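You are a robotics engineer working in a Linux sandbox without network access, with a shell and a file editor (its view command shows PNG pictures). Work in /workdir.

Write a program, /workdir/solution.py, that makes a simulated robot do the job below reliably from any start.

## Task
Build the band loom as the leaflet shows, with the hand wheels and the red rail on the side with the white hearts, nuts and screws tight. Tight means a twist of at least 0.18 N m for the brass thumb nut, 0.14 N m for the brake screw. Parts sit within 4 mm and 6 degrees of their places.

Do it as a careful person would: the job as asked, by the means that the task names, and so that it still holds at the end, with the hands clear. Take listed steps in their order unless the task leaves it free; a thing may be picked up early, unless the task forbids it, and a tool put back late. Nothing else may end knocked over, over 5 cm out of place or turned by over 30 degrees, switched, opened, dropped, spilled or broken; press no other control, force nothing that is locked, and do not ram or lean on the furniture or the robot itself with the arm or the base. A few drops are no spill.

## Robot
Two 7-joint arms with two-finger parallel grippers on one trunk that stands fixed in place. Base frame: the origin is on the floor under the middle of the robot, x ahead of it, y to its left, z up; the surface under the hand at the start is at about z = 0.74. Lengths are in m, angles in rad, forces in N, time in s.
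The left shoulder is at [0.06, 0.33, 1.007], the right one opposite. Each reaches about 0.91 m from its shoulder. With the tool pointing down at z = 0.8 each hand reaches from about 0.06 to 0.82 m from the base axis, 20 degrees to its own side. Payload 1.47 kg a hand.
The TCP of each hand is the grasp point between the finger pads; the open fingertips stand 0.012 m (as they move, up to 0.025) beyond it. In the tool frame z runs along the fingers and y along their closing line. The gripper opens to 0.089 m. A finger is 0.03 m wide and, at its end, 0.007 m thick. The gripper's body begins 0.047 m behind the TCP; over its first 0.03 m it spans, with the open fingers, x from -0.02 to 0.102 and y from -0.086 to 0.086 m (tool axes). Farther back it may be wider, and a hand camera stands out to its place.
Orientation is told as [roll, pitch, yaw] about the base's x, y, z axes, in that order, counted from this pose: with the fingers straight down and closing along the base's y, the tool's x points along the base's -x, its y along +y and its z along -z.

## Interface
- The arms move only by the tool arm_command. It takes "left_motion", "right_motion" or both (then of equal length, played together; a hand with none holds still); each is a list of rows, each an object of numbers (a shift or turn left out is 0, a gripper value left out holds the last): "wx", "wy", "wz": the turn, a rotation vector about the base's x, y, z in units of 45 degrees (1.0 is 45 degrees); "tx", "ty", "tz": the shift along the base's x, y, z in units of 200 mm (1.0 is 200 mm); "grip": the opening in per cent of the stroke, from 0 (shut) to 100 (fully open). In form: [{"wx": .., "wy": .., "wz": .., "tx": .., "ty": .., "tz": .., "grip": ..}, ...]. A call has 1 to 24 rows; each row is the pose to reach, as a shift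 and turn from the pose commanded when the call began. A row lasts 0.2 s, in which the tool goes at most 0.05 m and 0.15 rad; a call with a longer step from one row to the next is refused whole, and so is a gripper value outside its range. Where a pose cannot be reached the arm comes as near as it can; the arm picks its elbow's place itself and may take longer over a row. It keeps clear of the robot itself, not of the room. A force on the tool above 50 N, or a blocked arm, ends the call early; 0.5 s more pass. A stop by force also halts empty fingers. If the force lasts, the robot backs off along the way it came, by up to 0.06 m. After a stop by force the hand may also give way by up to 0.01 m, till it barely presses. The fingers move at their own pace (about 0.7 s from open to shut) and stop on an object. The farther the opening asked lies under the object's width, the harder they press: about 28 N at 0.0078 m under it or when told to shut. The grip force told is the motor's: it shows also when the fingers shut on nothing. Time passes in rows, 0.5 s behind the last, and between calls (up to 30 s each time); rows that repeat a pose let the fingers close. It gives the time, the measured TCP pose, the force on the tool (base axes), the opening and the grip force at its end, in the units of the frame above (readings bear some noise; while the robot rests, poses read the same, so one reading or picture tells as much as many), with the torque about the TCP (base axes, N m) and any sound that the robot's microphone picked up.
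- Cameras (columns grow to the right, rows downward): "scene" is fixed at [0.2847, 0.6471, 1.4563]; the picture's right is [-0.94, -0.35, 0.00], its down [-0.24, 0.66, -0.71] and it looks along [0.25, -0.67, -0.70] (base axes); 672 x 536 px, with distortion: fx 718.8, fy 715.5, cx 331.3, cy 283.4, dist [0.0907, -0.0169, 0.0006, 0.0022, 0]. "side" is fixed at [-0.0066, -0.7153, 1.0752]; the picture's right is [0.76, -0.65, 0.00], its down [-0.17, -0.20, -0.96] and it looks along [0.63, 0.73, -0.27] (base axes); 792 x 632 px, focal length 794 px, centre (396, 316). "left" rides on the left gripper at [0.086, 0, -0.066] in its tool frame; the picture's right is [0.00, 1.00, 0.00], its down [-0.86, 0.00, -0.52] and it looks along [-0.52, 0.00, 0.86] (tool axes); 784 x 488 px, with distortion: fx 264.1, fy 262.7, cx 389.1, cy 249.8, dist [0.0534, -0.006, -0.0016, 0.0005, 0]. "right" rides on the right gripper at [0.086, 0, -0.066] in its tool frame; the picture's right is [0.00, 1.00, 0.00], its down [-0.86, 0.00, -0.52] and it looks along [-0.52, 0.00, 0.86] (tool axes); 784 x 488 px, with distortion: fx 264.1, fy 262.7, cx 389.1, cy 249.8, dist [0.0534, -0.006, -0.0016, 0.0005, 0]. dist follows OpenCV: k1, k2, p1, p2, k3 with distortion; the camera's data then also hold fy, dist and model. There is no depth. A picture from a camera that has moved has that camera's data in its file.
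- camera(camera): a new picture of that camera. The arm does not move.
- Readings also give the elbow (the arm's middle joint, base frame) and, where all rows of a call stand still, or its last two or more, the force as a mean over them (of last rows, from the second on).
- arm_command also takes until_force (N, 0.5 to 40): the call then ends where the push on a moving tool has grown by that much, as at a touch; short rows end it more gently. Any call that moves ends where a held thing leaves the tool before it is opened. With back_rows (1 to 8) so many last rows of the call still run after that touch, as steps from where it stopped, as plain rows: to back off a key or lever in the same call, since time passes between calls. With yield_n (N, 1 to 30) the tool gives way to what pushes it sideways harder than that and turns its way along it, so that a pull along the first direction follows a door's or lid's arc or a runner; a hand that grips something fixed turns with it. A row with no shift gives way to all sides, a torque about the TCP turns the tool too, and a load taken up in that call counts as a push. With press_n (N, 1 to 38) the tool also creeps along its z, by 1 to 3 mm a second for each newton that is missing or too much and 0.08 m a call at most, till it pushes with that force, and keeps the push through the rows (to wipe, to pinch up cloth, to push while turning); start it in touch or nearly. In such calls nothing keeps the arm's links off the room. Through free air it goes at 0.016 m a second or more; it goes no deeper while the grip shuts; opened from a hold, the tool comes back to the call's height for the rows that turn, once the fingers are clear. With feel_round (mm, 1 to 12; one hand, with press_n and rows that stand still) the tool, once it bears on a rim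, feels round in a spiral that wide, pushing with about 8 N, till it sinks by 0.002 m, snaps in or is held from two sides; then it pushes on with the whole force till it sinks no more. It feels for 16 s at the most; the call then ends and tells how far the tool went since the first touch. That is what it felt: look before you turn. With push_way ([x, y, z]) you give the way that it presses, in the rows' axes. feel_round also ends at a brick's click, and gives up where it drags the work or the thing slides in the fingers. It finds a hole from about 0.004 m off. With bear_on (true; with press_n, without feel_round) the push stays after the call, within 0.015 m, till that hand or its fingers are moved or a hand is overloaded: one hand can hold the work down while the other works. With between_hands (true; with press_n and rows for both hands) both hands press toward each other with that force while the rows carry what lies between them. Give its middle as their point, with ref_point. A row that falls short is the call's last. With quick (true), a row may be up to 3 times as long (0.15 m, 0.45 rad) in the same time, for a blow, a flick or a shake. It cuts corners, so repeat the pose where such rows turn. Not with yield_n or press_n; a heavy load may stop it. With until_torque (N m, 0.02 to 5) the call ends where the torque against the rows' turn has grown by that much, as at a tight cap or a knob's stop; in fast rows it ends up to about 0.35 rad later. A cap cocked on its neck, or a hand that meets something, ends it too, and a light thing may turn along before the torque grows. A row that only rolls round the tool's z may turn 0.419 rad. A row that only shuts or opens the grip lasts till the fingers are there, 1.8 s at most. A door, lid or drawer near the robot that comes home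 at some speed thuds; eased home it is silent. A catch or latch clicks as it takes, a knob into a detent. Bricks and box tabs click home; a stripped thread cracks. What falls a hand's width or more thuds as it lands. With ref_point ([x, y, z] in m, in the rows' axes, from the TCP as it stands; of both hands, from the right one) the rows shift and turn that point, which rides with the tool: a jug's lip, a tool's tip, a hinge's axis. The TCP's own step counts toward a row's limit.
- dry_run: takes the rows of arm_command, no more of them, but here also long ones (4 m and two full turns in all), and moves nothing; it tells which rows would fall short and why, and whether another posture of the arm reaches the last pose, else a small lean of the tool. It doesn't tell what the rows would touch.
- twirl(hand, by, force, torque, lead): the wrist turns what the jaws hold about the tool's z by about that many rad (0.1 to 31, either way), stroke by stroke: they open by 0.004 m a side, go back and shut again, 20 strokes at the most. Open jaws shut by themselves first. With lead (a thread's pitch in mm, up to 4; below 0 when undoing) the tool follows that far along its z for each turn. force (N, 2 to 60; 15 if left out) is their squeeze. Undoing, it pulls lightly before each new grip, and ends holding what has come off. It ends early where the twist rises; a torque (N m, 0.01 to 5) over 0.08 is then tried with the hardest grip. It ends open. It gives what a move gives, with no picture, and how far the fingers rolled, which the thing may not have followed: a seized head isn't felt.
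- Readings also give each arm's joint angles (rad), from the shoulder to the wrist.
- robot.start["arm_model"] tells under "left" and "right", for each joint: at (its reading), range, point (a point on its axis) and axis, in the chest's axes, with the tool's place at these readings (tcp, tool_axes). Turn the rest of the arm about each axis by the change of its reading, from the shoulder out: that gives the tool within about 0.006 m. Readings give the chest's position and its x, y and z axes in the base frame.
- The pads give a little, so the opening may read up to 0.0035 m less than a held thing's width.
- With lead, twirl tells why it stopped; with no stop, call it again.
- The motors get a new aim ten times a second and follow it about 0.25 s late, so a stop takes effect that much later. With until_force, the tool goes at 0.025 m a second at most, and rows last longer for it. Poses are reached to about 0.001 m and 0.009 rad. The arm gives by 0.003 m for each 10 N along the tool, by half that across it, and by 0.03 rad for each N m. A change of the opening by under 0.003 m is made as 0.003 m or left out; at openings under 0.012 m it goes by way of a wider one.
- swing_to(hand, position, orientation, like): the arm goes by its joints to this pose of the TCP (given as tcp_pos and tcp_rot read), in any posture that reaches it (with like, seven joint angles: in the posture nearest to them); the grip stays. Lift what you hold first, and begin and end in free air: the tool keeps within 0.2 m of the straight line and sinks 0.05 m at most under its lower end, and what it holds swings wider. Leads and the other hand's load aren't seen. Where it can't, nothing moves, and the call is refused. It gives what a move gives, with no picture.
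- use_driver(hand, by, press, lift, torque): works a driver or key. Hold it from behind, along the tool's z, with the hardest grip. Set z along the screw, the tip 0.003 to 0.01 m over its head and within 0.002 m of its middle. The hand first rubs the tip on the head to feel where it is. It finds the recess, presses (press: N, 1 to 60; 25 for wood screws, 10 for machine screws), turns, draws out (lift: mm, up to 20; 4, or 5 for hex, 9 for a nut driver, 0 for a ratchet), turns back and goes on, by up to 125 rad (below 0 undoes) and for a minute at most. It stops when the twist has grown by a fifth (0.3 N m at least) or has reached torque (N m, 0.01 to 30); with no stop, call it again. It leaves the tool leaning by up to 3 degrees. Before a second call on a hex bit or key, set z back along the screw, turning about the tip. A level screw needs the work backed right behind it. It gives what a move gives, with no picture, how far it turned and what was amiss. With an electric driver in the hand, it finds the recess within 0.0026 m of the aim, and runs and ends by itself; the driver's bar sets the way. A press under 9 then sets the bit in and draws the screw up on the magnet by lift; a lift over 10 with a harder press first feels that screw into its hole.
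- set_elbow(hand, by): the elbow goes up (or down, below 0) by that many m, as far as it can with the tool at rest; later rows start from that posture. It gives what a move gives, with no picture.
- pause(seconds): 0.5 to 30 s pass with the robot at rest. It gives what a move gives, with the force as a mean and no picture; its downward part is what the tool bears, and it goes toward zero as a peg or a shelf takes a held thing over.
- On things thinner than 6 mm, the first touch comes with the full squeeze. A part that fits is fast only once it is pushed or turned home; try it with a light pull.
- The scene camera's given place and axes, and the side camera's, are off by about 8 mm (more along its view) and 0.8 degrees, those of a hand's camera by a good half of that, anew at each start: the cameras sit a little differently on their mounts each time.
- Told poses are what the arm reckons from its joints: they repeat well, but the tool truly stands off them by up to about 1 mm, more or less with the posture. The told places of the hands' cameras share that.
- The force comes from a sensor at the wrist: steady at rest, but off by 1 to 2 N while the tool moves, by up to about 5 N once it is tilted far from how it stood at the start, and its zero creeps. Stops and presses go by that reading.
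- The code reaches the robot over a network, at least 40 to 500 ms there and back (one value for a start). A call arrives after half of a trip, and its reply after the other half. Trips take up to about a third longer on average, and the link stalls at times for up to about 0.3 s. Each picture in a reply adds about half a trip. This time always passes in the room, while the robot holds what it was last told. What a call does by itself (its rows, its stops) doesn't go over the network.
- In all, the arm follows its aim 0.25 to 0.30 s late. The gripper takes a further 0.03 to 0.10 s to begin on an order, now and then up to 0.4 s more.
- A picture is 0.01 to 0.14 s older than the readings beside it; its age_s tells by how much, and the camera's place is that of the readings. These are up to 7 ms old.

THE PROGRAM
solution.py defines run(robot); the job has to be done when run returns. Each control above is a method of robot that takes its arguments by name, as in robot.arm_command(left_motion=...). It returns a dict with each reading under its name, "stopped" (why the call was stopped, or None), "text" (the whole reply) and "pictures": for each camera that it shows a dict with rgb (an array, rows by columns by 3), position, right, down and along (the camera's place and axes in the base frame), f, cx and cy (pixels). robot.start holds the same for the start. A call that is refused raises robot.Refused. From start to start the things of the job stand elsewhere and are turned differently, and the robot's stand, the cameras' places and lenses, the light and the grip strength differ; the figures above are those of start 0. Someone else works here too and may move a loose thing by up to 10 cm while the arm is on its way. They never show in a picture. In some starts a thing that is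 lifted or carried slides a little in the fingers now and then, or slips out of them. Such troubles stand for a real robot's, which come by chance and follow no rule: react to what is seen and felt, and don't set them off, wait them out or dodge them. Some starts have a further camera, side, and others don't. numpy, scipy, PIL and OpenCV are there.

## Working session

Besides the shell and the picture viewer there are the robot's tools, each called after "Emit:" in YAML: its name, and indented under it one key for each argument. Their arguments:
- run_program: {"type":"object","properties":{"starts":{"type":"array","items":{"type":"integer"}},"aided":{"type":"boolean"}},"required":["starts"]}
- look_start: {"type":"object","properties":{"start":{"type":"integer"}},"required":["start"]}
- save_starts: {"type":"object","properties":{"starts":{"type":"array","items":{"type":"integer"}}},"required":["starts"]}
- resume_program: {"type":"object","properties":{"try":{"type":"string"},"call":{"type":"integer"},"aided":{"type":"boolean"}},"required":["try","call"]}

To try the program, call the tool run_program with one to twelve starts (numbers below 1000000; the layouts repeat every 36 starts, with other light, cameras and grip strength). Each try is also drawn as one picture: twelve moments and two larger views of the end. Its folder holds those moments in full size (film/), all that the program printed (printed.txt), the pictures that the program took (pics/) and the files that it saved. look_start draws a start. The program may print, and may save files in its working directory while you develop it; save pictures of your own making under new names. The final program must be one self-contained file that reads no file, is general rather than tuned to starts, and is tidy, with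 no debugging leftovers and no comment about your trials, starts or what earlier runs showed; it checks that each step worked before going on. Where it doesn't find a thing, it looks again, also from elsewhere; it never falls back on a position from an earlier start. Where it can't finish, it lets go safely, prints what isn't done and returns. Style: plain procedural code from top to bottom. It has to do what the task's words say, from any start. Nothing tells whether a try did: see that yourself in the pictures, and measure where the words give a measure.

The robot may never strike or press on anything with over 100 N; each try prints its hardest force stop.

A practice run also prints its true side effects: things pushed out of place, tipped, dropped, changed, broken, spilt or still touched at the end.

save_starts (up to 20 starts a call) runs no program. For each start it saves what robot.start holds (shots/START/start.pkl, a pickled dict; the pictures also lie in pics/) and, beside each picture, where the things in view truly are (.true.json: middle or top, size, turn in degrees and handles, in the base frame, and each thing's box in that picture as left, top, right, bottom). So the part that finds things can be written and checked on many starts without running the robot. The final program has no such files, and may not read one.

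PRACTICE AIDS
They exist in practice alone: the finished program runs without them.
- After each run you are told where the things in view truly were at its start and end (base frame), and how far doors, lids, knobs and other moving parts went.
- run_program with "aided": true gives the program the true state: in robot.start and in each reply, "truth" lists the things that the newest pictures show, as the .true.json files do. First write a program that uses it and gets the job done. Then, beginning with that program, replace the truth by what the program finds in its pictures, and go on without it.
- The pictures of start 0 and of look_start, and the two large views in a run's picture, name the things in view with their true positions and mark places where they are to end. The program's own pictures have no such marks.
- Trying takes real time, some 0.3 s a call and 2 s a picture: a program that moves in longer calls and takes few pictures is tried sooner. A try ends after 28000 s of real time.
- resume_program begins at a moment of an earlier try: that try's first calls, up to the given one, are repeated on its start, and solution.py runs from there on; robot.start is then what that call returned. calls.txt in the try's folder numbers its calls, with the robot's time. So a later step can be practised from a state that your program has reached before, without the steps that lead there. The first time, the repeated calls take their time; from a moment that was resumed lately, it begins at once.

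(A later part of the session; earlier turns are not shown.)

```bash
cd /workdir && sed -n 1290,1790p solution.py
```

```text
            break
    return worst


def find_leaflet(leaflet, views):
    """Gives the leaflet its best pose and tells its merit; its printed frames mimic its edges, so slides are tried."""
    lose(leaflet)
    poses, fits = [c["pose"] for c in candidates("leaflet", views, (0.8, 0), 0.3, 0, 3)], [(0, None)]
    for _ in range(2):
        poses = [fit_pose("leaflet", T, views, known(), (8, 6, 4, 3)) for T in poses]
        fits += [(merit("leaflet", T, views, known()), T) for T in poses]
        score, T = max(fits, key=lambda fit: fit[0])
        poses = shifted(T, np.outer(np.arange(-0.12, 0.13, 0.012), T[:3, 1])) if score else []
    leaflet["pose"] = T
    return score


def find_base():
    """Finds the base and the leaflet from high above."""
    base, leaflet = add("base", "leaflet")
    views = []
    for hand, y, least in (("left", 0.05, 0.5), ("left", 0.2, LIKELY), ("right", -0.15, 0.25)):
        views += look(hand, np.array([0.58, y, MAT_Z]), 3, 0.43)
        find([base], views[::-1], (0.55, 0), (0.35, 0.4), 0.15)
        if base["pose"] is None or calibrated(views) < SURE:
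            base["pose"] = None
            reset_calibration(views)
        elif find_leaflet(leaflet, views) > least:
            return views
    raise Trouble("the base or the leaflet was not found")


def shown_colour(points, views):
    """The median colour in which the views show these points."""
    pixels = [(view, project(view, points)[0]) for view in views]
    return np.median(np.vstack([at_pixels(view["rgb"], uv)[at_pixels(view["free"], uv)] for view, uv in pixels]), 0)


def balance_colours(views):
    """Finds each camera's colour cast by the blue of the base."""
    points = [on_base(x, y) for x in (-30, 0, 30) for y in range(-130, 131, 20)]
    for hand in {view["hand"] for view in views}:
        rgb = shown_colour(points, [view for view in views if view["hand"] == hand]) + 0.01
        S["gains"][hand] = np.clip(BASE_BLUE * rgb[1] / rgb, 0.85, 1.18)
    for view in views:
        balance_view(view)


def find_hearts(views):
    """Turns the base's frame so that the white hearts lie toward its -x."""
    base = every("base")[0]
    here, opposite = (shown_colour([on_base(x, -55), on_base(x, 55)], views).min() for x in (-69, 69))
    if opposite > here:
        base["pose"] = base["pose"] @ pose(R=turn(Z, 180))


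def find_mat(views):
    """The mat is the green patch round the base."""
    x, y = np.meshgrid(np.arange(-500, 500, 4), np.arange(-700, 700, 4))
    points = apply(every("base")[0]["pose"], np.stack([x, y, np.full(x.shape, -24)], 2) * MM)
    votes = np.zeros(x.shape)
    for view in views:
        uv = project(view, points)[0]
        votes += at_pixels(view["free"], uv) * (has_colour(at_pixels(view["rgb"], uv), "green") - 0.4)
    green = cv2.morphologyEx((votes > 0.5).astype(np.uint8), cv2.MORPH_OPEN, np.ones((3, 3)))
    patch = max(cv2.findContours(green, cv2.RETR_EXTERNAL, cv2.CHAIN_APPROX_NONE)[0], key=cv2.contourArea)
    corners = cv2.boxPoints(cv2.minAreaRect(points[patch[:, 0, 1], patch[:, 0, 0], :2].astype(np.float32)))
    short = min(corners[1] - corners[0], corners[2] - corners[1], key=length)
    guess = pose([*corners.mean(0), MAT_Z], turn(Z, np.degrees(np.arctan2(short[1], short[0]))))
    fitted = fit_pose("mat", guess, views, known(), (8, 6, 4, 3, 2), (0.02, 0.02, 1e-5, 1e-5, 1e-5, 0.1))
    add("mat")[0]["pose"] = fitted


def look_round():
    """Takes pictures of the whole work place with both hands, and calibrates their cameras on the base."""
    views = find_base()
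    middle = on_base(0, 0)
    for hand, places in (("left", [(-0.12, 0.33), (0.1, 0.36), (0.2, 0.15)]), ("right", [(-0.1, -0.33), (0.1, -0.3)])):
        views += look(hand, middle, 4)
        for x, y in places:
            views += look(hand, middle + [x, y, 0], 2)
    if calibrated(views) < SURE:
        raise Trouble("the cameras could not be calibrated")
    balance_colours(views)
    find_leaflet(every("leaflet")[0], views)
    find_hearts(views)
    return views


def look_closer(point, count, distance):
    """Pictures of a place by the hand that is nearer to it, or else by the other."""
    for hand in sorted(HANDS, key=lambda hand: (not S["held"][hand], length(shoulder(hand) - point))):
        views = look(hand, point, count, distance)
        if views:
            return views
    return []


def seek(things, views, middle, reach, least=LIKELY):
    """Finds things in the views, looking closer where a fit is doubtful; tells whether all are found."""
    for thorough in (False, True):
        doubtful = find(things, views, middle, reach, thorough=thorough)
        for c in doubtful[:len(lost(things)) + 2]:
            same = [thing for thing in lost(things) if thing["kind"] == c["kind"]]
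            if same and not overlaps(c["kind"], c["pose"], known()):
                close = look_closer(c["pose"][:3, 3], 3, 0.15 + S["models"][c["kind"]]["size"] / 2)
                views += close
                find(lost(things), close + c["views"][:max(2 - len(close), 0)], c["pose"][:3, 3], 0.03, least, True)
        if not lost(things):
            return True
    return False


def seek_everywhere(things, views, first=0):
    """Searches the whole work place, with more pictures from elsewhere for as long as something is missing."""
    rounds = [([], LIKELY), ([(x, y) for y in (380, 130, -130, -380) for x in (-140, 170)], LIKELY - 0.04),
              ([(x, y) for y in (-460, -230, 0, 230, 460) for x in (-180, 40, 260)], LIKELY - 0.09)]
    for places, least in rounds[first:]:
        views += [view for x, y in places for view in look_closer(on_base(x, y, -24), 1, 0.24)]
        if seek(things, views[-22:], on_base(60, 0), (0.33, 0.58) if places else (0.31, 0.47), least):
            return
    raise Trouble(f"the {lost(things)[0]['kind']} was not found")


def find_holder(thing):
    """A holder is under the thing that it holds."""
    kind = HOLDERS[thing["kind"]]
    along = thing["pose"][:3, 2 if S["models"][thing["kind"]]["round"] else 0]
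    guess = pose(thing["pose"][:3, 3], turn(Z, np.degrees(np.arctan2(along[1], along[0]))))
    guess = levelled(guess, ground_under(guess[:3, 3]) - S["models"][kind]["low"][2])
    guess = fit_pose(kind, guess, thing["views"], known(), (3, 2), (0.001, 0.001, 1e-5, 1e-5, 1e-5, 0.01))
    add(kind)[0]["pose"] = guess


def find_parts(views):
    find_mat(views)
    held = add(*HOLDERS)
    seek_everywhere(held, views)
    for thing in held:
        find_holder(thing)
    for kinds in (["screw block"], ["red rail", "blue rail"], ["notched post"] * 4 + ["grooved post"] * 2,
                  ["washer"] * 2, ["nut"] * 2, ["screw"] * 2):
        seek_everywhere(add(*kinds), views)
    for thing in S["things"]:
        thing.pop("views", None)


# ---------------------------------------------------------------- planning grips

def grips_of(kind):
    """Tool poses in a thing's frame, the widths there, and costs that are low for a broad hold near the middle."""
    model = S["models"][kind]
    if "grips" not in model:
        across, back = (a.ravel() * MM for a in np.meshgrid(np.arange(-14.5, 15), np.arange(1.5, 25)))
        found = []
        for axis, width, points, insets in GRIPS[kind]:
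            width, reach, rows = width * MM, tip_reach(width * MM), []
            by_faces = model["round"] and axis[2] == 1
            under = width / 2 - (1.2 if by_faces else 0.5) * MM
            pads = [np.c_[across, np.full(across.shape, side * under), reach - back] for side in (-1, 1)]
            R = turn_onto(Y, axis) @ turn(Y, [0] if by_faces else np.arange(0, 360, 15))[:, None] @ turn(Z, [0, 180])
            R = R.reshape(-1, 3, 3)
            asides = (0, -0.01, 0.01, -0.02, 0.02)[:5 if by_faces else 3 if model["size"] < 0.06 else 1]
            for point, inset, aside in itertools.product(np.array(points) * MM, np.array(insets) * MM, asides):
                tools = pose(point - R @ [aside, 0, reach - inset], R)
                room = gaps(placed_boxes(hand_model(width + PLAY), tools), placed_boxes(model, np.eye(4))).min(1)
                rows += [(T, min(inside(model, apply(T, pad)).sum() for pad in pads), length(point), aside)
                         for T in tools[room > (2 if model["round"] else 4) * MM]]
            broadest = min(max(row[1] for row in rows), 250)
            for T, area, offset, aside in rows:
                if area > 0.15 * broadest:
                    cost = 0.25 * broadest / min(area, broadest) + offset * (4 + 50 * offset) + 50 * abs(aside)
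                    found.append((T, width, cost, aside == 0))
        model["grips"] = dict(zip(("tools", "widths", "costs", "centred"), map(np.array, zip(*found))))
    return model["grips"]


def variants(model, T):
    """The poses that are as good for a thing as this one."""
    if not model["round"]:
        return T @ pose(R=model["swaps"])
    level = unit(np.cross(Z, T[:3, 2])) if abs(T[2, 2]) < 0.9999 else Y
    R = np.stack([np.cross(level, T[:3, 2]), level, T[:3, 2]], 1)
    return pose(T[:3, 3], (R @ model["swaps"][:, None] @ turn(Z, np.arange(0, 360, 15))).reshape(-1, 3, 3))


def aligned(model, T, goal):
    """The pose that is as good as the goal and needs the least turn from T."""
    options = goal[:3, :3] @ model["swaps"]
    if model["round"]:
        options = [turn_onto(T[:3, 2], R[:, 2]) @ T[:3, :3] for R in options]
    return pose(goal[:3, 3], max(options, key=lambda R: np.trace(R.T @ T[:3, :3])))


def backed(T, distance):
    return shifted(T, -distance * T[..., :3, 2])


def efforts(tools, width, play, rise, around):
    """For both hands, what it costs to work at each tool pose: coming along the fingers, closing and going up."""
    costs, gap = np.full((2, len(tools)), np.inf), width + play
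    ok = np.flatnonzero((tools[:, 2, 2] < -0.38) & (np.abs(tools[:, 2, 1]) < 0.72))
    room = np.full(len(tools), 0.008)
    for back, up in ((0, 0), (APPROACH / 2, 0), (APPROACH, 0), (0, rise / 2), (0, rise)):
        if len(ok):
            room[ok] = np.minimum(room[ok], hand_room(shifted(backed(tools[ok], back), up * Z), gap, around, 0.011))
            ok = ok[room[ok] > 0.6 * MM]
    ok = ok[gaps(placed_boxes(solid(finger_boxes(width)[:2]), tools[ok]), around, 1 * MM).min(1) > 0]
    for k, hand in enumerate(HANDS):
        near = ok[length(tools[ok, :3, 3] - 0.25 * tools[ok, :3, 2] - shoulder(hand)) < 0.8]
        if len(near):
            poses = np.concatenate([tools[near], backed(tools[near], APPROACH), shifted(tools[near], rise * Z)])
            joints, reached = in_reach(hand, poses)
            reached &= arm_room(hand, joints, around) > 0.01
            joints, reached = joints.reshape(3, -1, 7), reached.reshape(3, -1).all(0)
            strain = 0.02 * joints[0, :, 6] ** 2 + 0.1 * joints[0, :, 4] ** 2
            strain += 2 * np.maximum(0.9 - joints[..., 3].min(0), 0)
            slant = 2.5 * (1 + tools[near, 2, 2]) + 1.5 * np.abs(tools[near, 2, 1])
            costs[k, near] = np.where(reached, strain + slant + 120 * (0.008 - room[near]), np.inf)
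        for T in (T for failed, T in S["failed"] if failed == hand):
            costs[k] += 1.5 * (length(tools[:, :3, 3] - T[:3, 3]) < 0.02) * (
                np.einsum("nij,ij->n", tools[:, :3, :3], T[:3, :3]) > 2.8)
    return costs


def holds(kind, spot, around, grips, wanted, play, leans=(0,)):
    """For both hands and each wanted grip: the least cost and the tool pose of holding a thing at a spot.

    A thing may lean about its x in the closing fingers, at a cost.
    """
    poses = np.array([variants(S["models"][kind], spot_pose(spot) @ pose(R=turn(X, lean))) for lean in leans])
    tools = poses.reshape(-1, 1, 4, 4) @ grips["tools"]
    costs = np.full((2,) + tools.shape[:2], np.inf)
    for width in np.unique(grips["widths"][wanted]):
        some = wanted & (grips["widths"] == width)
        costs[:, :, some] = efforts(tools[:, some].reshape(-1, 4, 4), width, play, spot["depth"] + HOVER,
                                    around).reshape(2, len(tools), -1)
    costs += np.repeat(np.abs(leans) / 12, poses.shape[1])[:, None]
    return costs.min(1), tools[costs.argmin(1), np.arange(len(wanted))]


def make_spot(on, at, depth=0, **details):
    """A place for a part, given in the frame of the thing it is on; depth is how far the part goes down into it."""
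    return dict(on=on, at=at, depth=depth, **details)


def spot_pose(spot):
    return spot["on"]["pose"] @ spot["at"]


def depth_of(thing):
    """How far a thing has to rise to be free of what it may be in or on."""
    return max([0.018] + [seat["depth"] for seat in empty_seats(thing["kind"])
                          if length(spot_pose(seat)[:2, 3] - thing["pose"][:2, 3]) < 0.01])


def roofed(thing, T):
    """Whether something would hang over a thing at a pose, so that it couldn't be lifted straight up."""
    points = apply(T, visible_edges(S["models"][thing["kind"]], 9 * T[2, :3])[:, :3]) + 0.025 * Z
    under = [blocked(S["models"][other["kind"]], apply(inverse(other["pose"]), points), 9 * other["pose"][2, :3],
                     -2 * MM) for other in known([thing]) if other["kind"] != "leaflet"]
    return np.sum(under) > 4


def stopovers(thing, around):
    """Free spots at three places on the mat where a thing can be put down to be gripped anew or by the other hand."""
    model, mat = S["models"][thing["kind"]], every("mat")[0]
    points = lattice((-0.15, -0.39, 0), (0.15, 0.39, 0), 0.015)
    frames = mat["pose"] @ pose(points + 0.03 * Z)
    room = gaps((frames, np.tile([1e-3, 1e-3, 0.03], (len(points), 1))), around, 0.08)
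    reach = np.max([length(frames[:, :2, 3] - shoulder(hand)[:2]) for hand in HANDS], 0)
    worth = np.minimum(room, 0.065) - 0.15 * np.abs(reach - 0.58) - 9 * (room < min(model["radius"], 0.025) + 0.008)
    turns = [turn(Z, np.arange(0, 360, 45)) @ turn_onto(up, Z) for up in model["steady"]]
    R = np.array([r @ flip for R in turns for r in R[distinct(model, R, 10)]
                  for flip in model["flips"][:1 + model["footed"]]])
    places = []
    for _ in range(40):
        point = points[np.argmax(worth)]
        poses = pose(point + np.outer(lowest(model, R), Z), R)
        free = gaps(placed_boxes(model, mat["pose"] @ poses), around).min(1) > 0.01
        spots = [make_spot(mat, T) for T in poses[free]
                 if covers("mat", apply(mat["pose"] @ T, model["body"]), -0.01).all()]
        worth = worth - 0.05 * (length(points - point) < (0.12 if spots else 0.02))
        places += [spots] * bool(spots)
        if len(places) == 3:
            break
    return sum(places, [])


def cradle_spots(thing, around):
    """A rail is rolled over by way of a free cradle, in whose slots it rests on one of its long edges."""
    model, mat, spots = S["models"][thing["kind"]], every("mat")[0], []
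    for cradle, side, (roll, edge) in itertools.product(every("cradle"), (-1, 1), ((45, -3), (135, 9))):
        R = turn(X, side * roll)
        T = cradle["pose"] @ pose(MM * (11.4 * Z - R @ [0, -9 * side, edge]), R)
        if "rail" in thing["kind"] and gaps(placed_boxes(model, shifted(T, 0.012 * Z)), around).min() > 0:
            spots.append(make_spot(mat, inverse(mat["pose"]) @ T))
    return spots


def tipping_spots(thing, spots):
    """A nut on its head is let go just over the mat and nearly on its rim, onto which it then tips."""
    return [make_spot(spot["on"], shifted(spot["at"] @ pose(R=turn(Y, -14)), 5 * MM * Z)) for spot in spots
            if thing["kind"] == "nut" and thing["pose"][2, 2] < -0.9 and spot["at"][2, 0] > 0.99]


def route(thing, goal, hops, play):
    """The cheapest way of a thing to its goal in so many moves at the most: its cost and its first move."""
    kind, around, grips = thing["kind"], obstacles([thing]), grips_of(thing["kind"])
    wanted = (grips["centred"] | (play < PLAY)) & (not roofed(thing, thing["pose"]))
    spots = [goal, make_spot(thing, np.eye(4), depth_of(thing))]
    options = [holds(kind, goal, around, grips, wanted, play),
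               holds(kind, spots[1], around, grips, wanted, play, (0, -10, 10, -18, 18) if "rail" in kind else (0,))]
    wanted = (grips["centred"] & (hops > 2)) | np.isfinite(options[0][0]).any(0) | np.isfinite(options[1][0]).any(0)
    if hops > 1 and np.isfinite(options[1][0]).any():
        free = stopovers(thing, around)
        spots += free + cradle_spots(thing, around) + tipping_spots(thing, free)
        options += [holds(kind, spot, around, grips, wanted, play) for spot in spots[2:]]
    costs = np.array([option[0] + grips["costs"] / 2 for option in options])
    moves = np.array([(costs + leaving).min((1, 2)) for leaving in costs]) + 1.2
    moves[:, 1] = np.inf
    remaining = np.r_[0, np.full(len(spots) - 1, np.inf)]
    for _ in range(hops - 1):
        remaining = np.minimum(remaining, (moves + remaining).min(1))
    stop = np.argmin(moves[1] + remaining)
    k, g = np.unravel_index(np.argmin(costs[1] + costs[stop]), costs.shape[1:])
    return dict(cost=moves[1, stop] + remaining[stop], thing=thing, spot=spots[stop], hand=HANDS[k], play=play,
                grip=grips["tools"][g], width=grips["widths"][g], take=options[1][1][k, g], put=options[stop][1][k, g])


def plan(things, goal):
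    """The next move for one of the things, the one that gets to the goal most easily if any gets there at once."""
    best = min((route(thing, goal, 1, PLAY) for thing in things), key=lambda way: way["cost"])
    for thing, (hops, play, good) in itertools.product(things, ((2, PLAY, 3.3), (6, PLAY / 2, 9))):
        if best["cost"] > (good if thing is things[0] else 99):
            best = min(best, route(thing, goal, hops, play), key=lambda way: way["cost"])
    return best


def any_grip(thing):
    """The easiest way to pick a part up, if need be through a very tight gap, never mind how it can be set down."""
    grips, spot = grips_of(thing["kind"]), make_spot(thing, np.eye(4), depth_of(thing))
    wanted = np.full(len(grips["widths"]), not roofed(thing, thing["pose"]))
    for slim in (0, 3 * MM, 6 * MM):
        costs, tools = holds(thing["kind"], spot, obstacles([thing], slim), grips, wanted, PLAY / 2)
        if np.isfinite(costs).any():
            break
    k, g = np.unravel_index(np.argmin(costs + grips["costs"]), costs.shape)
    return dict(cost=costs[k, g], thing=thing, hand=HANDS[k], play=PLAY / 2, grip=grips["tools"][g],
                width=grips["widths"][g], take=tools[k, g])


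def touches(model, T, heading, gap, side):
    """Poses of the fingers from which to move a part along a heading, their costs, and which are on its top.

    The shut fingers, or the open one on the given side, stand behind it.  The shut ones may also stand on top of it
    if it rolls or lies on something smoother than the mat.
    """
    fingers, middle = finger_model(gap), apply(T, model["body"].mean(0))
    leans = np.concatenate([turn(X, [0, -25, 25]), turn(Y, [25, -25, -45, -62])])[:, None] @ turn(Z, [0, 90, 180, 270])
    R, ground = heading @ leans.reshape(-1, 3, 3) @ TOOL_AT_ZERO, ground_under(middle)
    aims = np.vstack([[*middle[:2], ground], apply(T, model["body"][:10])])
    aims[:, 2] = np.maximum(aims[:, 2] - 6 * MM, ground + 3 * MM)
    tips = R @ [0, side * (gap / 2 + 3.5 * MM), tip_reach(gap)]
    tools = pose(aims[:, None] - tips * [1, 1, 0] + np.outer(lowest(fingers, R), Z), R)
    aside = np.abs((aims - middle) @ heading[:, 1]) / model["radius"]
    options = [(-heading[:, 0], 4 * aside + 20 * (aims[:, 2] - ground) + 0.5 * abs(side))]
    if not gap and (ground != MAT_Z or (model["round"] and abs(T[2, 2]) < 0.7)):
        options.append((Z, 1 + 30 * length((aims - middle)[:, :2]) + 8 * (ground == BASE_Z and abs(T[2, 2]) > 0.9)))
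    found = [(T, np.inf, False)]
    for way, costs in options:
        steps = shifted(tools, np.arange(0, model["radius"] + 0.03, 2 * MM)[:, None, None, None] * way)
        room = gaps(placed_boxes(fingers, steps), placed_boxes(model, T))
        pushing = room[..., [0, 1, 2, 3] if not side else [0, 2] if side < 0 else [1, 3]]
        touching = (room[1:].min(3) > 1 * MM) & (pushing[:-1].min(3) <= 1 * MM)
        found += [(steps[k + 1, i, j], costs[i], way is Z) for k, i, j in np.argwhere(touching)]
    return map(np.array, zip(*found))


def way_out(thing):
    """The best push that takes a part from where there is no room for a grip into the open.

    Where no push gets it that far, a long one that goes on from the last one is best.  A short push may also
    go against something, along which the part then has to slide.
    """
    kind, T, around, slim = thing["kind"], thing["last"], obstacles([thing]), obstacles([thing], 3 * MM)
    model, grips, ways = S["models"][kind], grips_of(kind), []
    ground, along = ground_under(T[:3, 3]), max(T[:2, :3].T * (model["high"] - model["low"])[:, None], key=length)
    if model["size"] < 0.06:
        along = on_base(1, 0) - on_base(0, 0)
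    tall, onward = tops_of(around)[0][:, 2] > ground + 4 * MM, unit(thing.get("pushed", np.zeros(3)))
    headings = turn(Z, np.degrees(np.arctan2(along[1], along[0])) + np.arange(0, 360, 22.5))
    for heading, (gap, side) in itertools.product(headings, FINGERINGS):
        tools, own, on_top = touches(model, T, heading, gap, side)
        shifts, costs = np.outer(np.arange(11), 0.01 * heading[:, 0]), np.zeros((2, len(tools)))
        room = gaps(placed_boxes(model, shifted(T, shifts)), (around[0][tall], around[1][tall])).min(1)
        jams = np.maximum.accumulate(np.clip(room[0] - 2 * MM, -7 * MM, -2 * MM) - room).clip(0)
        for n, shift in enumerate(shifts):
            free = np.isfinite(costs).any(0)
            if not free.any() or (n > 2 and jams[n]) or ground_under(T[:3, 3] + 1.3 * shift) != ground:
                break
            costs[:, free] = np.maximum(costs[:, free], efforts(shifted(tools[free], shift), gap, 0, HOVER, slim))
            k, g = np.unravel_index(np.argmin(costs + own), costs.shape)
            if n in (1, 2, 4, 7, 10) and np.isfinite(costs[k, g] + own[g]):
                end, hidden = make_spot(dict(pose=shifted(T, shift)), np.eye(4), 0.018), roofed(thing, shifted(T, shift))
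                choice = np.isfinite(holds(kind, end, slim, grips, grips["centred"] & (not hidden), PLAY)[0]).sum()
                worth = np.log1p(choice) + 2 - 0.15 * max(n, 3 - n) if choice else 0.1 * n + onward @ heading[:, 0]
                worth += 30 * room[n] - 150 * jams[n] - 2 * hidden - (costs[k, g] + own[g]) / 2
                ways.append(dict(worth=worth, hand=HANDS[k], tool=tools[g], gap=gap, on_top=on_top[g], shift=shift))
    if not ways:
        raise Blocked(f"there is no room to grip the {kind} or to push it")
    return max(ways, key=lambda way: way["worth"])


# ---------------------------------------------------------------- keeping track

def seated():
    return [seat["part"] for seat in S["seats"] if seat["part"]]


def claim(thing):
    """Notes the seat in which a thing sits, or on whose thread it stands."""
    model = S["models"][thing["kind"]]
    for seat in empty_seats(thing["kind"]):
        goal = spot_pose(seat)
        x, y, z = thing["pose"][:3, 3] - goal[:3, 3]
        z -= np.clip(z, -THREAD * bool(seat["torque"]), 0)
        angle = angles_to(model, thing["pose"][:3, :3], goal[None, :3, :3])[0]
        leeway = 3 if seat["turned"] > 6 else 1
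        if length(np.array([x, y, z])) < 3 * MM * leeway and angle < np.clip(0.2 / model["radius"], 1.5, 8) * leeway:
            seat["part"] = thing


def covered(thing):
    """Whether a part lies on this one, or did when it was last seen."""
    boxes = placed_boxes(S["models"][thing["kind"]], shifted(thing["pose"], 0.01 * Z))
    parts = [(part["kind"], part["pose"]) for part in seated()]
    parts += [(part["kind"], part["last"]) for part in lost(S["things"])]
    return any(gaps(boxes, placed_boxes(S["models"][kind], T)).min() < -2 * MM
               for kind, T in parts if T[2, 3] > thing["pose"][2, 3] + 5 * MM)


def loose(things):
    return [thing for thing in things if not any(thing is part for part in seated())]


def shift_loom(T):
    """Gives the base a new pose, and with it the parts in their seats."""
    base = every("base")[0]
    back, base["pose"] = inverse(base["pose"]), levelled(T, BASE_Z)
    for part in seated():
        part["pose"] = base["pose"] @ back @ part["pose"]


def refit(thing, views, others):
    """Fits a resting thing anew in close views; gives how well and how fully it shows there, and its pose."""
    kind = thing["kind"]
    flat = laid_flat(S["models"][kind], thing["pose"])
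    give = 0.002 if flat is not None and length(step_between(flat, thing["pose"])[3:]) < 0.02 else 0.02
    spread = (0.002, 0.002, give / 20, give, give, 0.05)
    T = fit_pose(kind, thing["pose"], views, others, (6, 4, 3, 2, 1.5, 1.5), spread)
    return *agreement(kind, T, views, others), T


def follow_loom(views, held=()):
    """Measures the base anew, for the work may have dragged it; tells how well it shows."""
    base, fits = every("base")[0], []
    model, others, start = S["models"]["base"], known([base]) + list(held), base["pose"]
    x, y, angle = (a.ravel() for a in np.meshgrid(np.arange(-24, 25, 2), np.arange(-24, 25, 2), np.arange(-6, 7)))
    tries, scores = start @ pose(np.c_[x, y, 0 * x] * MM, turn(Z, angle)), np.zeros(len(x))
    for view in views:
        edges = shown_edges(model, start, view, others)[::2]
        if len(edges):
            scores += len(edges) * outline_match(model, tries, prepared(view, "blue", ()), 2 * MM, edges)[1]
    for T, bonus in ((start, 0.03), (tries[np.argmax(scores)], 0)):
        shift_loom(T)
        score, count, T = refit(base, views, others)
        fits.append((score * (count > 0.05) + bonus, T))
    score, T = max(fits, key=lambda fit: fit[0])
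    shift_loom(T if score > SURE else start)
    return score


def lose(thing):
    """Notes that a thing is not known to be where it was."""
    thing.update(last=thing["pose"], pose=None)
    for seat in S["seats"]:
        if seat["part"] is thing:
            seat["part"] = None


def check_round(views, things):
    """Makes sure that those of the things that are near by are where they were."""
    missing = []
    for thing in things:
        near = [view for view in views if length(view["camera"][:3, 3] - thing["pose"][:3, 3]) < 0.32]
        if near and thing["kind"] not in ("mat", "leaflet", "base"):
            score, count, T = refit(thing, near, known([thing]))
            moved = len(near) > 1 and length(T[:3, 3] - thing["pose"][:3, 3]) > (3 + thing.get("doubts", 0)) * MM
            if count > 0.5 and (moved or score < 0.28 - 0.14 * thing.get("doubts", 0)):
                missing.append(thing)
```

```bash
cd /workdir && sed -n 1790,2245p solution.py
```

```text
                missing.append(thing)
    for thing in missing:
        lose(thing)
    if missing:
        raise Trouble(f"the {missing[0]['kind']} does not show where it was")


def find_again(thing):
    """Looks for a thing at its last place, then round it, then everywhere."""
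    last = thing["last"][:3, 3].copy()
    views = look_closer(last, 3, 0.2 + S["models"][thing["kind"]]["size"] / 3)
    find([thing], views, last, 0.012, 0.45 - 0.05 * thing.get("doubts", 0), True)
    if thing["pose"] is None and not seek([thing], views, last, 0.14):
        if thing["kind"] not in GRIPS:
            S["things"] = [other for other in S["things"] if other is not thing]
            return
        seek_everywhere([thing], views, 1)
    stayed = length(thing["pose"][:3, 3] - thing["last"][:3, 3]) < 4 * MM
    thing.update(doubts=thing.get("doubts", 0) + 1 if stayed else 0, views=None)
    claim(thing)
    if thing["doubts"] > 1:
        check_round(views, loose(known([thing])))


def check_loom():
    """Looks at the loom from several sides, follows it if it was moved, and checks the parts that may have left it."""
    base = every("base")[0]
    views = look_closer(on_base(0, 0, 20), 3, 0.24)
    if follow_loom(views) < SURE:
        views += look_closer(on_base(0, 0, 20), 2, 0.36)
        things, S["things"] = S["things"], [thing for thing in S["things"] if thing["kind"] == "mat"]
        fits = [c for c in candidates("base", views, base["pose"][:3, 3], 0.2, 0, 2) if c["merit"] > 0.25]
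        S["things"] = things
        if fits:
            shift_loom(aligned(S["models"]["base"], base["pose"], max(fits, key=lambda c: c["merit"])["pose"]))
        if follow_loom(views) < 0.25:
            raise Trouble("the loom does not show where it was")
    parts = [seat["part"] for seat in S["seats"] if seat["part"] and not (seat["torque"] and seat["tight"])]
    check_round(views, [part for part in parts if not covered(part) or refit(part, views, known([part]))[0] < 0.1])


def locate(spot, view, held=()):
    """Measures in a picture what a spot is on; tells whether that shows."""
    under = spot["on"]
    if under["kind"] == "mat":
        return True
    if follow_loom([view], held) < SURE and under["kind"] == "base":
        return False
    if under["kind"] != "base":
        score, _, T = refit(under, [view], known([under]) + list(held))
        if score < LIKELY:
            return False
        under["pose"] = T
    return True


# ---------------------------------------------------------------- picking up and setting down

def reach_in(hand, tool):
    """Goes the last stretch along the fingers; tells whether they got there without meeting anything."""
    rows = [backed(tool, d * MM) for d in np.arange(37.5, -1, -2.5)]
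    stopped = move(hand, backed(tool, 0.04), rest=1) or move(hand, rows, until_force=4)
    return not stopped or length(step_between(tool, tool_pose(hand))[:3]) < 3 * MM


def back_off(hand, gap):
    grip(hand, gap)
    move(hand, backed(tool_pose(hand), APPROACH), pace=0.4, rest=1)


def pick_up(way):
    """Looks at the part from close by, grips it and lifts it."""
    hand, thing, gap = way["hand"], way["thing"], way["width"] + way["play"]
    travel(hand, backed(way["take"], APPROACH), gap)
    view = take_view(hand)
    score, _, T = refit(thing, [view], known([thing]))
    step, doubts = step_between(thing["pose"], T), thing.get("doubts", 0)
    if (score < 0.48 - 0.12 * doubts or length(step[:3]) > 5 * MM * (1 + doubts)
            or twin_gain(thing["kind"], T, [view], known([thing])) > 4 * (1 + doubts)):
        lose(thing)
        raise Trouble(f"the {thing['kind']} does not show where it was")
    tool, thing["pose"] = T @ inverse(thing["pose"]) @ way["take"], T
    check_round([view], loose(known([thing])))
    depth, reached = depth_of(thing), reach_in(hand, tool)
    if reached:
        grip(hand, 0)
    lose(thing)
    if not reached or not -2.8 * MM < finger_gap(hand) - way["width"] < 1.2 * MM:
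        S["failed"].append((hand, way["take"]))
        back_off(hand, gap)
        raise Trouble(f"the {thing['kind']} was not gripped as planned")
    off = apply(inverse(tool_pose(hand)), tool[:3, 3]) * [1, 0, 1]
    thing.update(in_hand=pose(off) @ inverse(way["grip"]), width=finger_gap(hand), doubts=0)
    S["held"][hand] = thing
    if move(hand, shifted(tool_pose(hand), Z * (depth + HOVER)), pace=0.3, until_force=7):
        let_go(hand, gap)
        lose(thing)
        raise Trouble(f"the {thing['kind']} could not be lifted")


def see_in_hand(hand, view, doubt=0.1):
    """Measures how the part sits between the fingers; a slide has to fit better than no slide by the doubt."""
    thing, tool, others = S["held"][hand], view["tool"], known()
    kind, start, view = thing["kind"], view["tool"] @ thing["in_hand"], dict(view, gap=view["gap"] + 3 * MM)
    model, level = S["models"][kind], unit(np.cross(tool[:3, 1], Z))
    axes = np.stack([level, tool[:3, 1], np.cross(level, tool[:3, 1])], 1)
    pad = pose(apply(tool, Z * (tip_reach(thing["width"]) - 6 * MM)), axes)
    expected = len(shown_edges(model, start, view, others))

    def fit(shift, angle, spread, doubt):
        guess = pad @ pose(np.array(shift) * MM, turn(Y, angle)) @ inverse(pad) @ start
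        T = fit_pose(kind, guess, [view], others, (5, 4, 3, 2), (7e-4, 1e-3, spread[0], 0.003, spread[1], 0.003), axes)
        aside, across, rise, _, angle, _ = step_between(np.eye(4), inverse(pad) @ T @ inverse(start) @ pad)
        shown = min(len(shown_edges(model, T, view, others)) / max(expected, 1), 1)
        cost = doubt * (2 if -rise < 2 * MM and abs(angle) < 0.1 else 1) + 15 * abs(aside) + max(-4 * rise, 30 * rise)
        cost += (0.35 + (9 if model["round"] else 3) * doubt) * abs(angle)
        return agreement(kind, T, [view], others)[0] * shown - cost, across / MM, T

    fits = [fit((aside, across, 0), 0, (15e-5, 0.002), 0) for aside in (-1.5, 0, 1.5) for across in (-1.5, 0, 1.5)]
    across = max(fits, key=lambda fit: fit[0])[1]
    fits += [fit((0, across, -drop), angle, (0.004, 0.04), doubt)
             for drop in (-3, 0, 3, 6, 10, 15) for angle in (0, -6, 6, -13, 13, -22, 22)]
    worth, _, T = max(fits, key=lambda fit: fit[0])
    if worth > 0.22:
        thing["in_hand"] = inverse(tool) @ T
    return worth


def line_up(way, doubt):
    """Holds the part over its spot and measures both in one picture; gives the tool pose that seats it."""
    hand, thing, spot, tool = way["hand"], way["thing"], way["spot"], way["put"]
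    model, checked = S["models"][thing["kind"]], False
    for _ in range(5):
        tool = aligned(model, tool @ thing["in_hand"], spot_pose(spot)) @ inverse(thing["in_hand"])
        if length(step_between(tool, way["put"]) * np.repeat([1, 0.05], 3)) > 5 * MM and np.isinf(efforts(
                tool[None], way["width"], PLAY / 2, spot["depth"], obstacles())[HANDS.index(hand), 0]):
            raise Trouble(f"the {thing['kind']} has slid too far in the fingers")
        travel(hand, shifted(tool, Z * (spot["depth"] + HOVER)))
        view = take_view(hand)
        see_in_hand(hand, view, doubt)
        if not locate(spot, view, [dict(thing, pose=view["tool"] @ thing["in_hand"])]) and not checked:
            check_loom()
            checked = True
            continue
        better = aligned(model, tool @ thing["in_hand"], spot_pose(spot)) @ inverse(thing["in_hand"])
        step = step_between(tool, better)
        if length(step[:3]) < 4 * MM and length(step[3:]) < 0.07:
            return better
    raise Trouble(f"the {thing['kind']} could not be lined up")


def sink(hand, goal, level=np.inf):
    """Lowers the tool gently onto a pose till it bears; below the level, it makes sure that it didn't just graze."""
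    while True:
        rises = np.arange(tool_pose(hand)[2, 3] - goal[2, 3], 0, -1.25 * MM)[1:]
        stopped = move(hand, shifted(goal, np.outer(np.r_[rises, 0], Z)), until_force=4)
        if not stopped or tool_pose(hand)[2, 3] > level - 0.7 * MM:
            return
        level = tool_pose(hand)[2, 3]


def lower(hand, tool, depth, patience):
    """Lowers the part into its seat; tells how much too high it ends.

    Where it meets a rim, it is lifted a little and tried at the likeliest place that has not failed yet,
    and rather on the side to which the rim pushes it.
    """
    across = unit(tool[:3, 1] * [1, 1, 0])
    grid = np.stack(np.meshgrid(np.arange(-16, 17), np.arange(-12, 13)), 2) * 0.2
    prior, shifts = np.exp(-length(grid / [0.8, 0.6])), MM * grid @ [np.cross(Z, across), across]
    aim, lift, level, tries, unloaded = tool, depth + HOVER, np.inf, 0, contact_force(hand)
    while True:
        move(hand, [pose([*tool_pose(hand)[:2, 3], tool[2, 3] + lift], tool[:3, :3]), shifted(aim, lift * Z)], rest=1)
        sink(hand, shifted(aim, -5 * MM * Z), tool[2, 3] + level)
        here, push = tool_pose(hand)[:3, 3], (contact_force(hand) - unloaded)[:2]
        left, tries = here[2] - tool[2, 3], tries - 1
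        if left < level - 3 * MM:
            level, aims, chances, tries = left, shifted(aim, shifts), prior, 6 if left < SLACK else patience
        if left < 2 * MM or not tries:
            return left
        away = aims[..., :2, 3] - here[:2]
        chances = chances * (1 - 0.85 * np.exp(-(length(away) / (0.55 * MM)) ** 4))
        chances = chances * (1 - 0.3 * np.exp(-(length(aims[..., :2, 3] - aim[:2, 3]) / (0.4 * MM)) ** 2))
        chances = chances * np.exp(np.clip(length(push) - 1.2, 0, 1) * np.tanh(away @ unit(push) / (0.5 * MM)))
        aim, lift = aims.reshape(-1, 4, 4)[np.argmax(cv2.GaussianBlur(chances, (0, 0), 2))], left + 2.5 * MM


def let_go(hand, gap):
    thing = S["held"][hand]
    thing["pose"], S["held"][hand] = tool_pose(hand) @ thing["in_hand"], None
    back_off(hand, gap)


def set_down(way):
    """Sets the held part in its spot, lets go, and sees that it stays there.

    A toppled post that will not enter its pit is taken to be on its head.  A screw may roll or tip on the mat,
    and a part that is put aside may have sat askew in the fingers, so these have to be found anew.
    """
    hand, thing, spot, left = way["hand"], way["thing"], way["spot"], 0
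    for doubt in (0.1, 0.03):
        tool = line_up(way, doubt)
        if spot["depth"]:
            left = lower(hand, tool, spot["depth"], 10 if thing.get("toppled") else 32)
        else:
            sink(hand, shifted(tool, -0.015 * Z))
        if left < SLACK:
            break
        move(hand, shifted(tool_pose(hand), Z * (spot["depth"] + HOVER - left)), pace=0.2)
    else:
        if thing.get("toppled") and left < 0.02:
            thing["in_hand"] = thing["in_hand"] @ pose(R=turn(Y, 180))
        raise Trouble(f"the {thing['kind']} did not go in")
    let_go(hand, way["width"] + way["play"])
    view = take_view(hand)
    shown = locate(spot, view, [thing])
    thing["pose"] = aligned(S["models"][thing["kind"]], thing["pose"], spot_pose(spot))
    score, _, T = refit(thing, [view], known([thing]))
    step = step_between(thing["pose"], T)
    if "torque" in spot:
        spot.update(tight=not spot["torque"], turned=0)
    if not shown or left > 3 * MM or score < 0.35 or length(step[:3]) > 2.5 * MM or length(step[3:]) > 0.08:
        lose(thing)
        raise Trouble(f"the {thing['kind']} needs a second look")
    if spot["on"]["kind"] == "mat" or "rail" in thing["kind"]:
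        thing["pose"] = T
    claim(thing)
    if spot["on"]["kind"] == "mat" and (thing["kind"] == "screw" or "take" not in way):
        lose(thing)
    check_round([view], loose(known([thing])))


def put_aside(hand):
    """Sets the held part down on the mat or back in its holder; failing that, on what is under it."""
    thing, mat, around = S["held"][hand], every("mat")[0], obstacles()
    see_in_hand(hand, take_view(hand))
    grips = dict(tools=inverse(thing["in_hand"])[None], widths=np.array([thing["width"]]))
    spots = stopovers(thing, around)
    if thing["kind"] in HOLDERS and any(length(holder["pose"][:2, 3] - thing["last"][:2, 3]) < 0.01
                                        for holder in every(HOLDERS[thing["kind"]])):
        spots.append(make_spot(mat, inverse(mat["pose"]) @ thing["last"], 0.018))
    here, ways = tool_pose(hand), []
    for spot in spots:
        costs, tools = holds(thing["kind"], spot, around, grips, np.array([True]), PLAY / 2)
        cost, put = costs[HANDS.index(hand), 0], tools[HANDS.index(hand), 0]
        cost += 3 * length(put[:3, 3] - here[:3, 3]) - 100 * spot["depth"]
        ways.append(dict(cost=cost, hand=hand, thing=thing, spot=spot, put=put, width=thing["width"], play=PLAY / 2))
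    ways.sort(key=lambda way: way["cost"])
    for way in [way for way in ways if way["cost"] < 99][:2]:
        try:
            return set_down(way)
        except Trouble:
            if not S["held"][hand]:
                raise
    if ways:
        here = tool_pose(hand)
        travel(hand, pose([*spot_pose(ways[0]["spot"])[:2, 3], max(here[2, 3], CRUISE_Z + 0.048)], here[:3, :3]))
    let_down(hand)


def let_down(hand):
    """Lowers the held part till it bears on whatever is under it, and lets go."""
    thing = S["held"][hand]
    sink(hand, shifted(tool_pose(hand), Z * (TABLE_Z - tool_pose(hand)[2, 3])))
    let_go(hand, thing["width"] + PLAY)
    lose(thing)


def push_free(thing):
    """Pushes a part that can't be gripped where it lies into the open."""
    lose(thing)
    thing["doubts"] = 1
    way = way_out(thing)
    hand, tool, thing["pushed"] = way["hand"], way["tool"], way["shift"]
    S["failed"].append((hand, tool))
    travel(hand, backed(tool, APPROACH), way["gap"])
    reached = reach_in(hand, tool)
    if reached and way["on_top"]:
        sink(hand, shifted(tool, -8 * MM * Z))
        move(hand, shifted(tool_pose(hand), way["shift"]), pace=0.05, press_n=4, push_way=[0, 0, -1])
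    elif reached:
        if move(hand, shifted(tool, way["shift"]), pace=0.2, until_force=5):
            thing["pushed"] = -way["shift"]
        move(hand, shifted(tool_pose(hand), -4 * MM * unit(way["shift"])))
    back_off(hand, way["gap"])


def free_up(thing):
    """Looks again at a part that no way leads from; if it does lie so, lifts or else pushes it into the open."""
    if not thing.get("doubts"):
        return lose(thing)
    way = any_grip(thing)
    if way["cost"] > 99 or thing["doubts"] > 4:
        return push_free(thing)
    pick_up(way)
    put_aside(way["hand"])


def fasten(seat):
    """Grips a nut or screw that stands on its thread from above, and turns it till it is tight."""
    thing, kind = seat["part"], seat["kind"]
    radius, underside = S["models"][kind]["drums"][0, :2]
    gap, rise = 2 * radius + PLAY, underside + 2 * MM + tip_reach(2 * radius) - THREAD
    tools = pose(spot_pose(seat)[:3, 3] + rise * Z, turn(Z, np.arange(0, 360, 15)) @ TOOL_AT_ZERO)
    costs = efforts(tools, 2 * radius, PLAY, HOVER, obstacles([thing]))
    k, g = np.unravel_index(np.argmin(costs), costs.shape)
    if np.isinf(costs[k, g]):
        raise Blocked(f"the {kind} can't be reached from above")
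    hand = HANDS[k]
    travel(hand, backed(tools[g], APPROACH), gap)
    on_thread(seat, take_view(hand))
    home, stopped = pose(spot_pose(seat)[:3, 3] + rise * Z, tools[g, :3, :3]), None
    if not reach_in(hand, backed(home, THREAD - thread_run(seat))):
        stopped = "the fingers met something"
        S["failed"].append((hand, tools[g]))
    for _ in range(0 if stopped else 4):
        reply = command("twirl", hand=hand, by=15, lead=PITCH / MM, torque=seat["torque"])
        stopped, seat["turned"] = reply["stopped"], seat["turned"] + abs(reply["fingers rolled"])
        if stopped:
            break
        if tool_pose(hand)[2, 3] < home[2, 3] + 0.5 * MM:
            move(hand, backed(tool_pose(hand), 2.5 * MM))
    back_off(hand, gap)
    drop = on_thread(seat, take_view(hand))
    if "torque" not in str(stopped) or max(drop, thread_run(seat)) < 0.75 * THREAD:
        lose(thing)
        raise Trouble(f"the {kind} is not tight: {stopped}")
    seat["tight"] = True
    thing["pose"] = aligned(S["models"][kind], thing["pose"], shifted(spot_pose(seat), -THREAD * Z))


def thread_run(seat):
    """How far the turns made so far should have taken a nut or screw down its thread."""
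    return min(seat["turned"] * PITCH / (2 * np.pi), THREAD)


def on_thread(seat, view):
    """Makes sure that a nut or screw is on its thread, and measures how far down it is."""
    thing, kind = seat["part"], seat["kind"]
    shown, axis, others = locate(seat, view), spot_pose(seat), known([thing])
    spread = (4e-4, 4e-4, 0.004, 0.01, 0.01, 1e-4)
    fits = [fit_pose(kind, shifted(axis, -drop * Z), [view], others, spread=spread)
            for drop in np.arange(0, 1.1 * THREAD, THREAD / 2)]
    score, T = max(((agreement(kind, T, [view], others)[0], T) for T in fits), key=lambda fit: fit[0])
    thing["pose"] = shifted(axis, -thread_run(seat) * Z)
    if score * (shown or thing.get("doubts", 0) > 0) < 0.3 - 0.1 * thing.get("doubts", 0):
        lose(thing)
        raise Trouble(f"the {kind} does not show on its thread")
    return axis[2, 3] - T[2, 3]


# ---------------------------------------------------------------- the loom

def seats():
    """The leaflet's steps 2 to 9: where each part goes, how far it slides in, and the twist that makes it tight."""
    base, rail = every("base")[0], every("red rail")[0]
    along, across = turn(Z, 90), turn(Y, 90)
    rows = [("notched post", base, (x, y, 18), along, 16, 0) for y in (-110, 110) for x in (68, -68)]
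    rows += [("grooved post", base, (x, 0, 18), turn(Z, -90 * np.sign(x)), 105, 0) for x in (59, -59)]
    rows += [("warp beam", base, (0, 110, 38), across, 20, 0), ("cloth beam", base, (0, -110, 38), across, 20, 0)]
    rows += [("red rail", base, (-68, 0, 55), along, 37, 0), ("blue rail", base, (68, 0, 55), along, 37, 0)]
    rows += [("washer", base, (x, 0, 68), along, 25, 0) for x in (68, -68)]
    rows += [("nut", base, (x, 0, 85), along, 11, 0.26) for x in (68, -68)]
    rows += [("screw", rail, (x, 0, 11), along, 14, 0.2) for x in (110, -110)]
    rows += [("heddle", base, (0, 0, 45), along, 53, 0)]
    return [make_spot(on, pose(np.array(at) * MM, R), depth * MM, kind=kind, torque=torque,
                      part=None, tight=not torque, turned=0, mishaps=0)
            for kind, on, at, R, depth, torque in rows]


def undone():
    return [seat for seat in S["seats"] if not (seat["part"] and seat["tight"])]


def empty_hand(hand):
    """Sets aside what a hand holds, after a look at the loom, which it may have pushed."""
    check_loom()
    put_aside(hand)


def recover():
    """Empties the hands and finds what is missing, after a look at the loom if that lay on it."""
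    for hand in HANDS:
        if S["held"][hand]:
            empty_hand(hand)
    missing = [thing["last"][:3, 3] for thing in lost(S["things"])]
    if missing and covers("base", np.array(missing), 0.02).any():
        check_loom()
    for thing in lost(S["things"]):
        find_again(thing)


def work_on(seat):
    """Makes one move toward a seat: tightens its part, brings one to it, or sets one down for a better grip."""
    if seat["part"]:
        return fasten(seat)
    parts = loose(every(seat["kind"]))
    way = plan(parts, seat)
    if way["cost"] > 99 or way["thing"].get("doubts", 0) > 4:
        free_up(way["thing"] if way["cost"] < 99 else min(parts, key=lambda p: (p.get("doubts", 0), p["merit"])))
        raise Blocked(f"no way to grip the {seat['kind']} was found")
    end = way["take"]
    try:
        pick_up(way)
        end = way["put"]
        set_down(way)
    except Trouble as trouble:
        if isinstance(trouble, Blocked) or S["held"][way["hand"]]:
            S["failed"].append((way["hand"], end))
        raise


def build():
    """Takes the leaflet's steps in their order, and after a mishap goes on from how things then stand."""
    for _ in range(150):
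        try:
            recover()
            if not undone():
                check_loom()
                return
            work_on(undone()[0])
        except (Trouble, S["robot"].Refused) as trouble:
            print("Trying again:", trouble)
            seat = (undone() or S["seats"][-1:])[0]
            seat["mishaps"] += 1
            if seat["mishaps"] > 24:
                raise
    raise Trouble("there were too many moves")


def clear_hands():
    """Sets down what is still held, and takes both hands away from the work."""
    for hand in HANDS:
        for step in (empty_hand, let_down, park):
            try:
                if S["held"][hand] or step is park:
                    step(hand)
            except (Trouble, S["robot"].Refused) as trouble:
                print("While clearing the hands:", trouble)


def run(robot):
    try:
        set_up(robot)
        find_parts(look_round())
        S["seats"] = seats()
        build()
    except Exception as trouble:
        print(f"Giving up ({type(trouble).__name__}):", trouble)
    clear_hands()
    left = [seat["kind"] for seat in undone()] if S["seats"] else ["all parts"]
    print("Not done: " + ", ".join(left) if left else "The loom is built.")
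```

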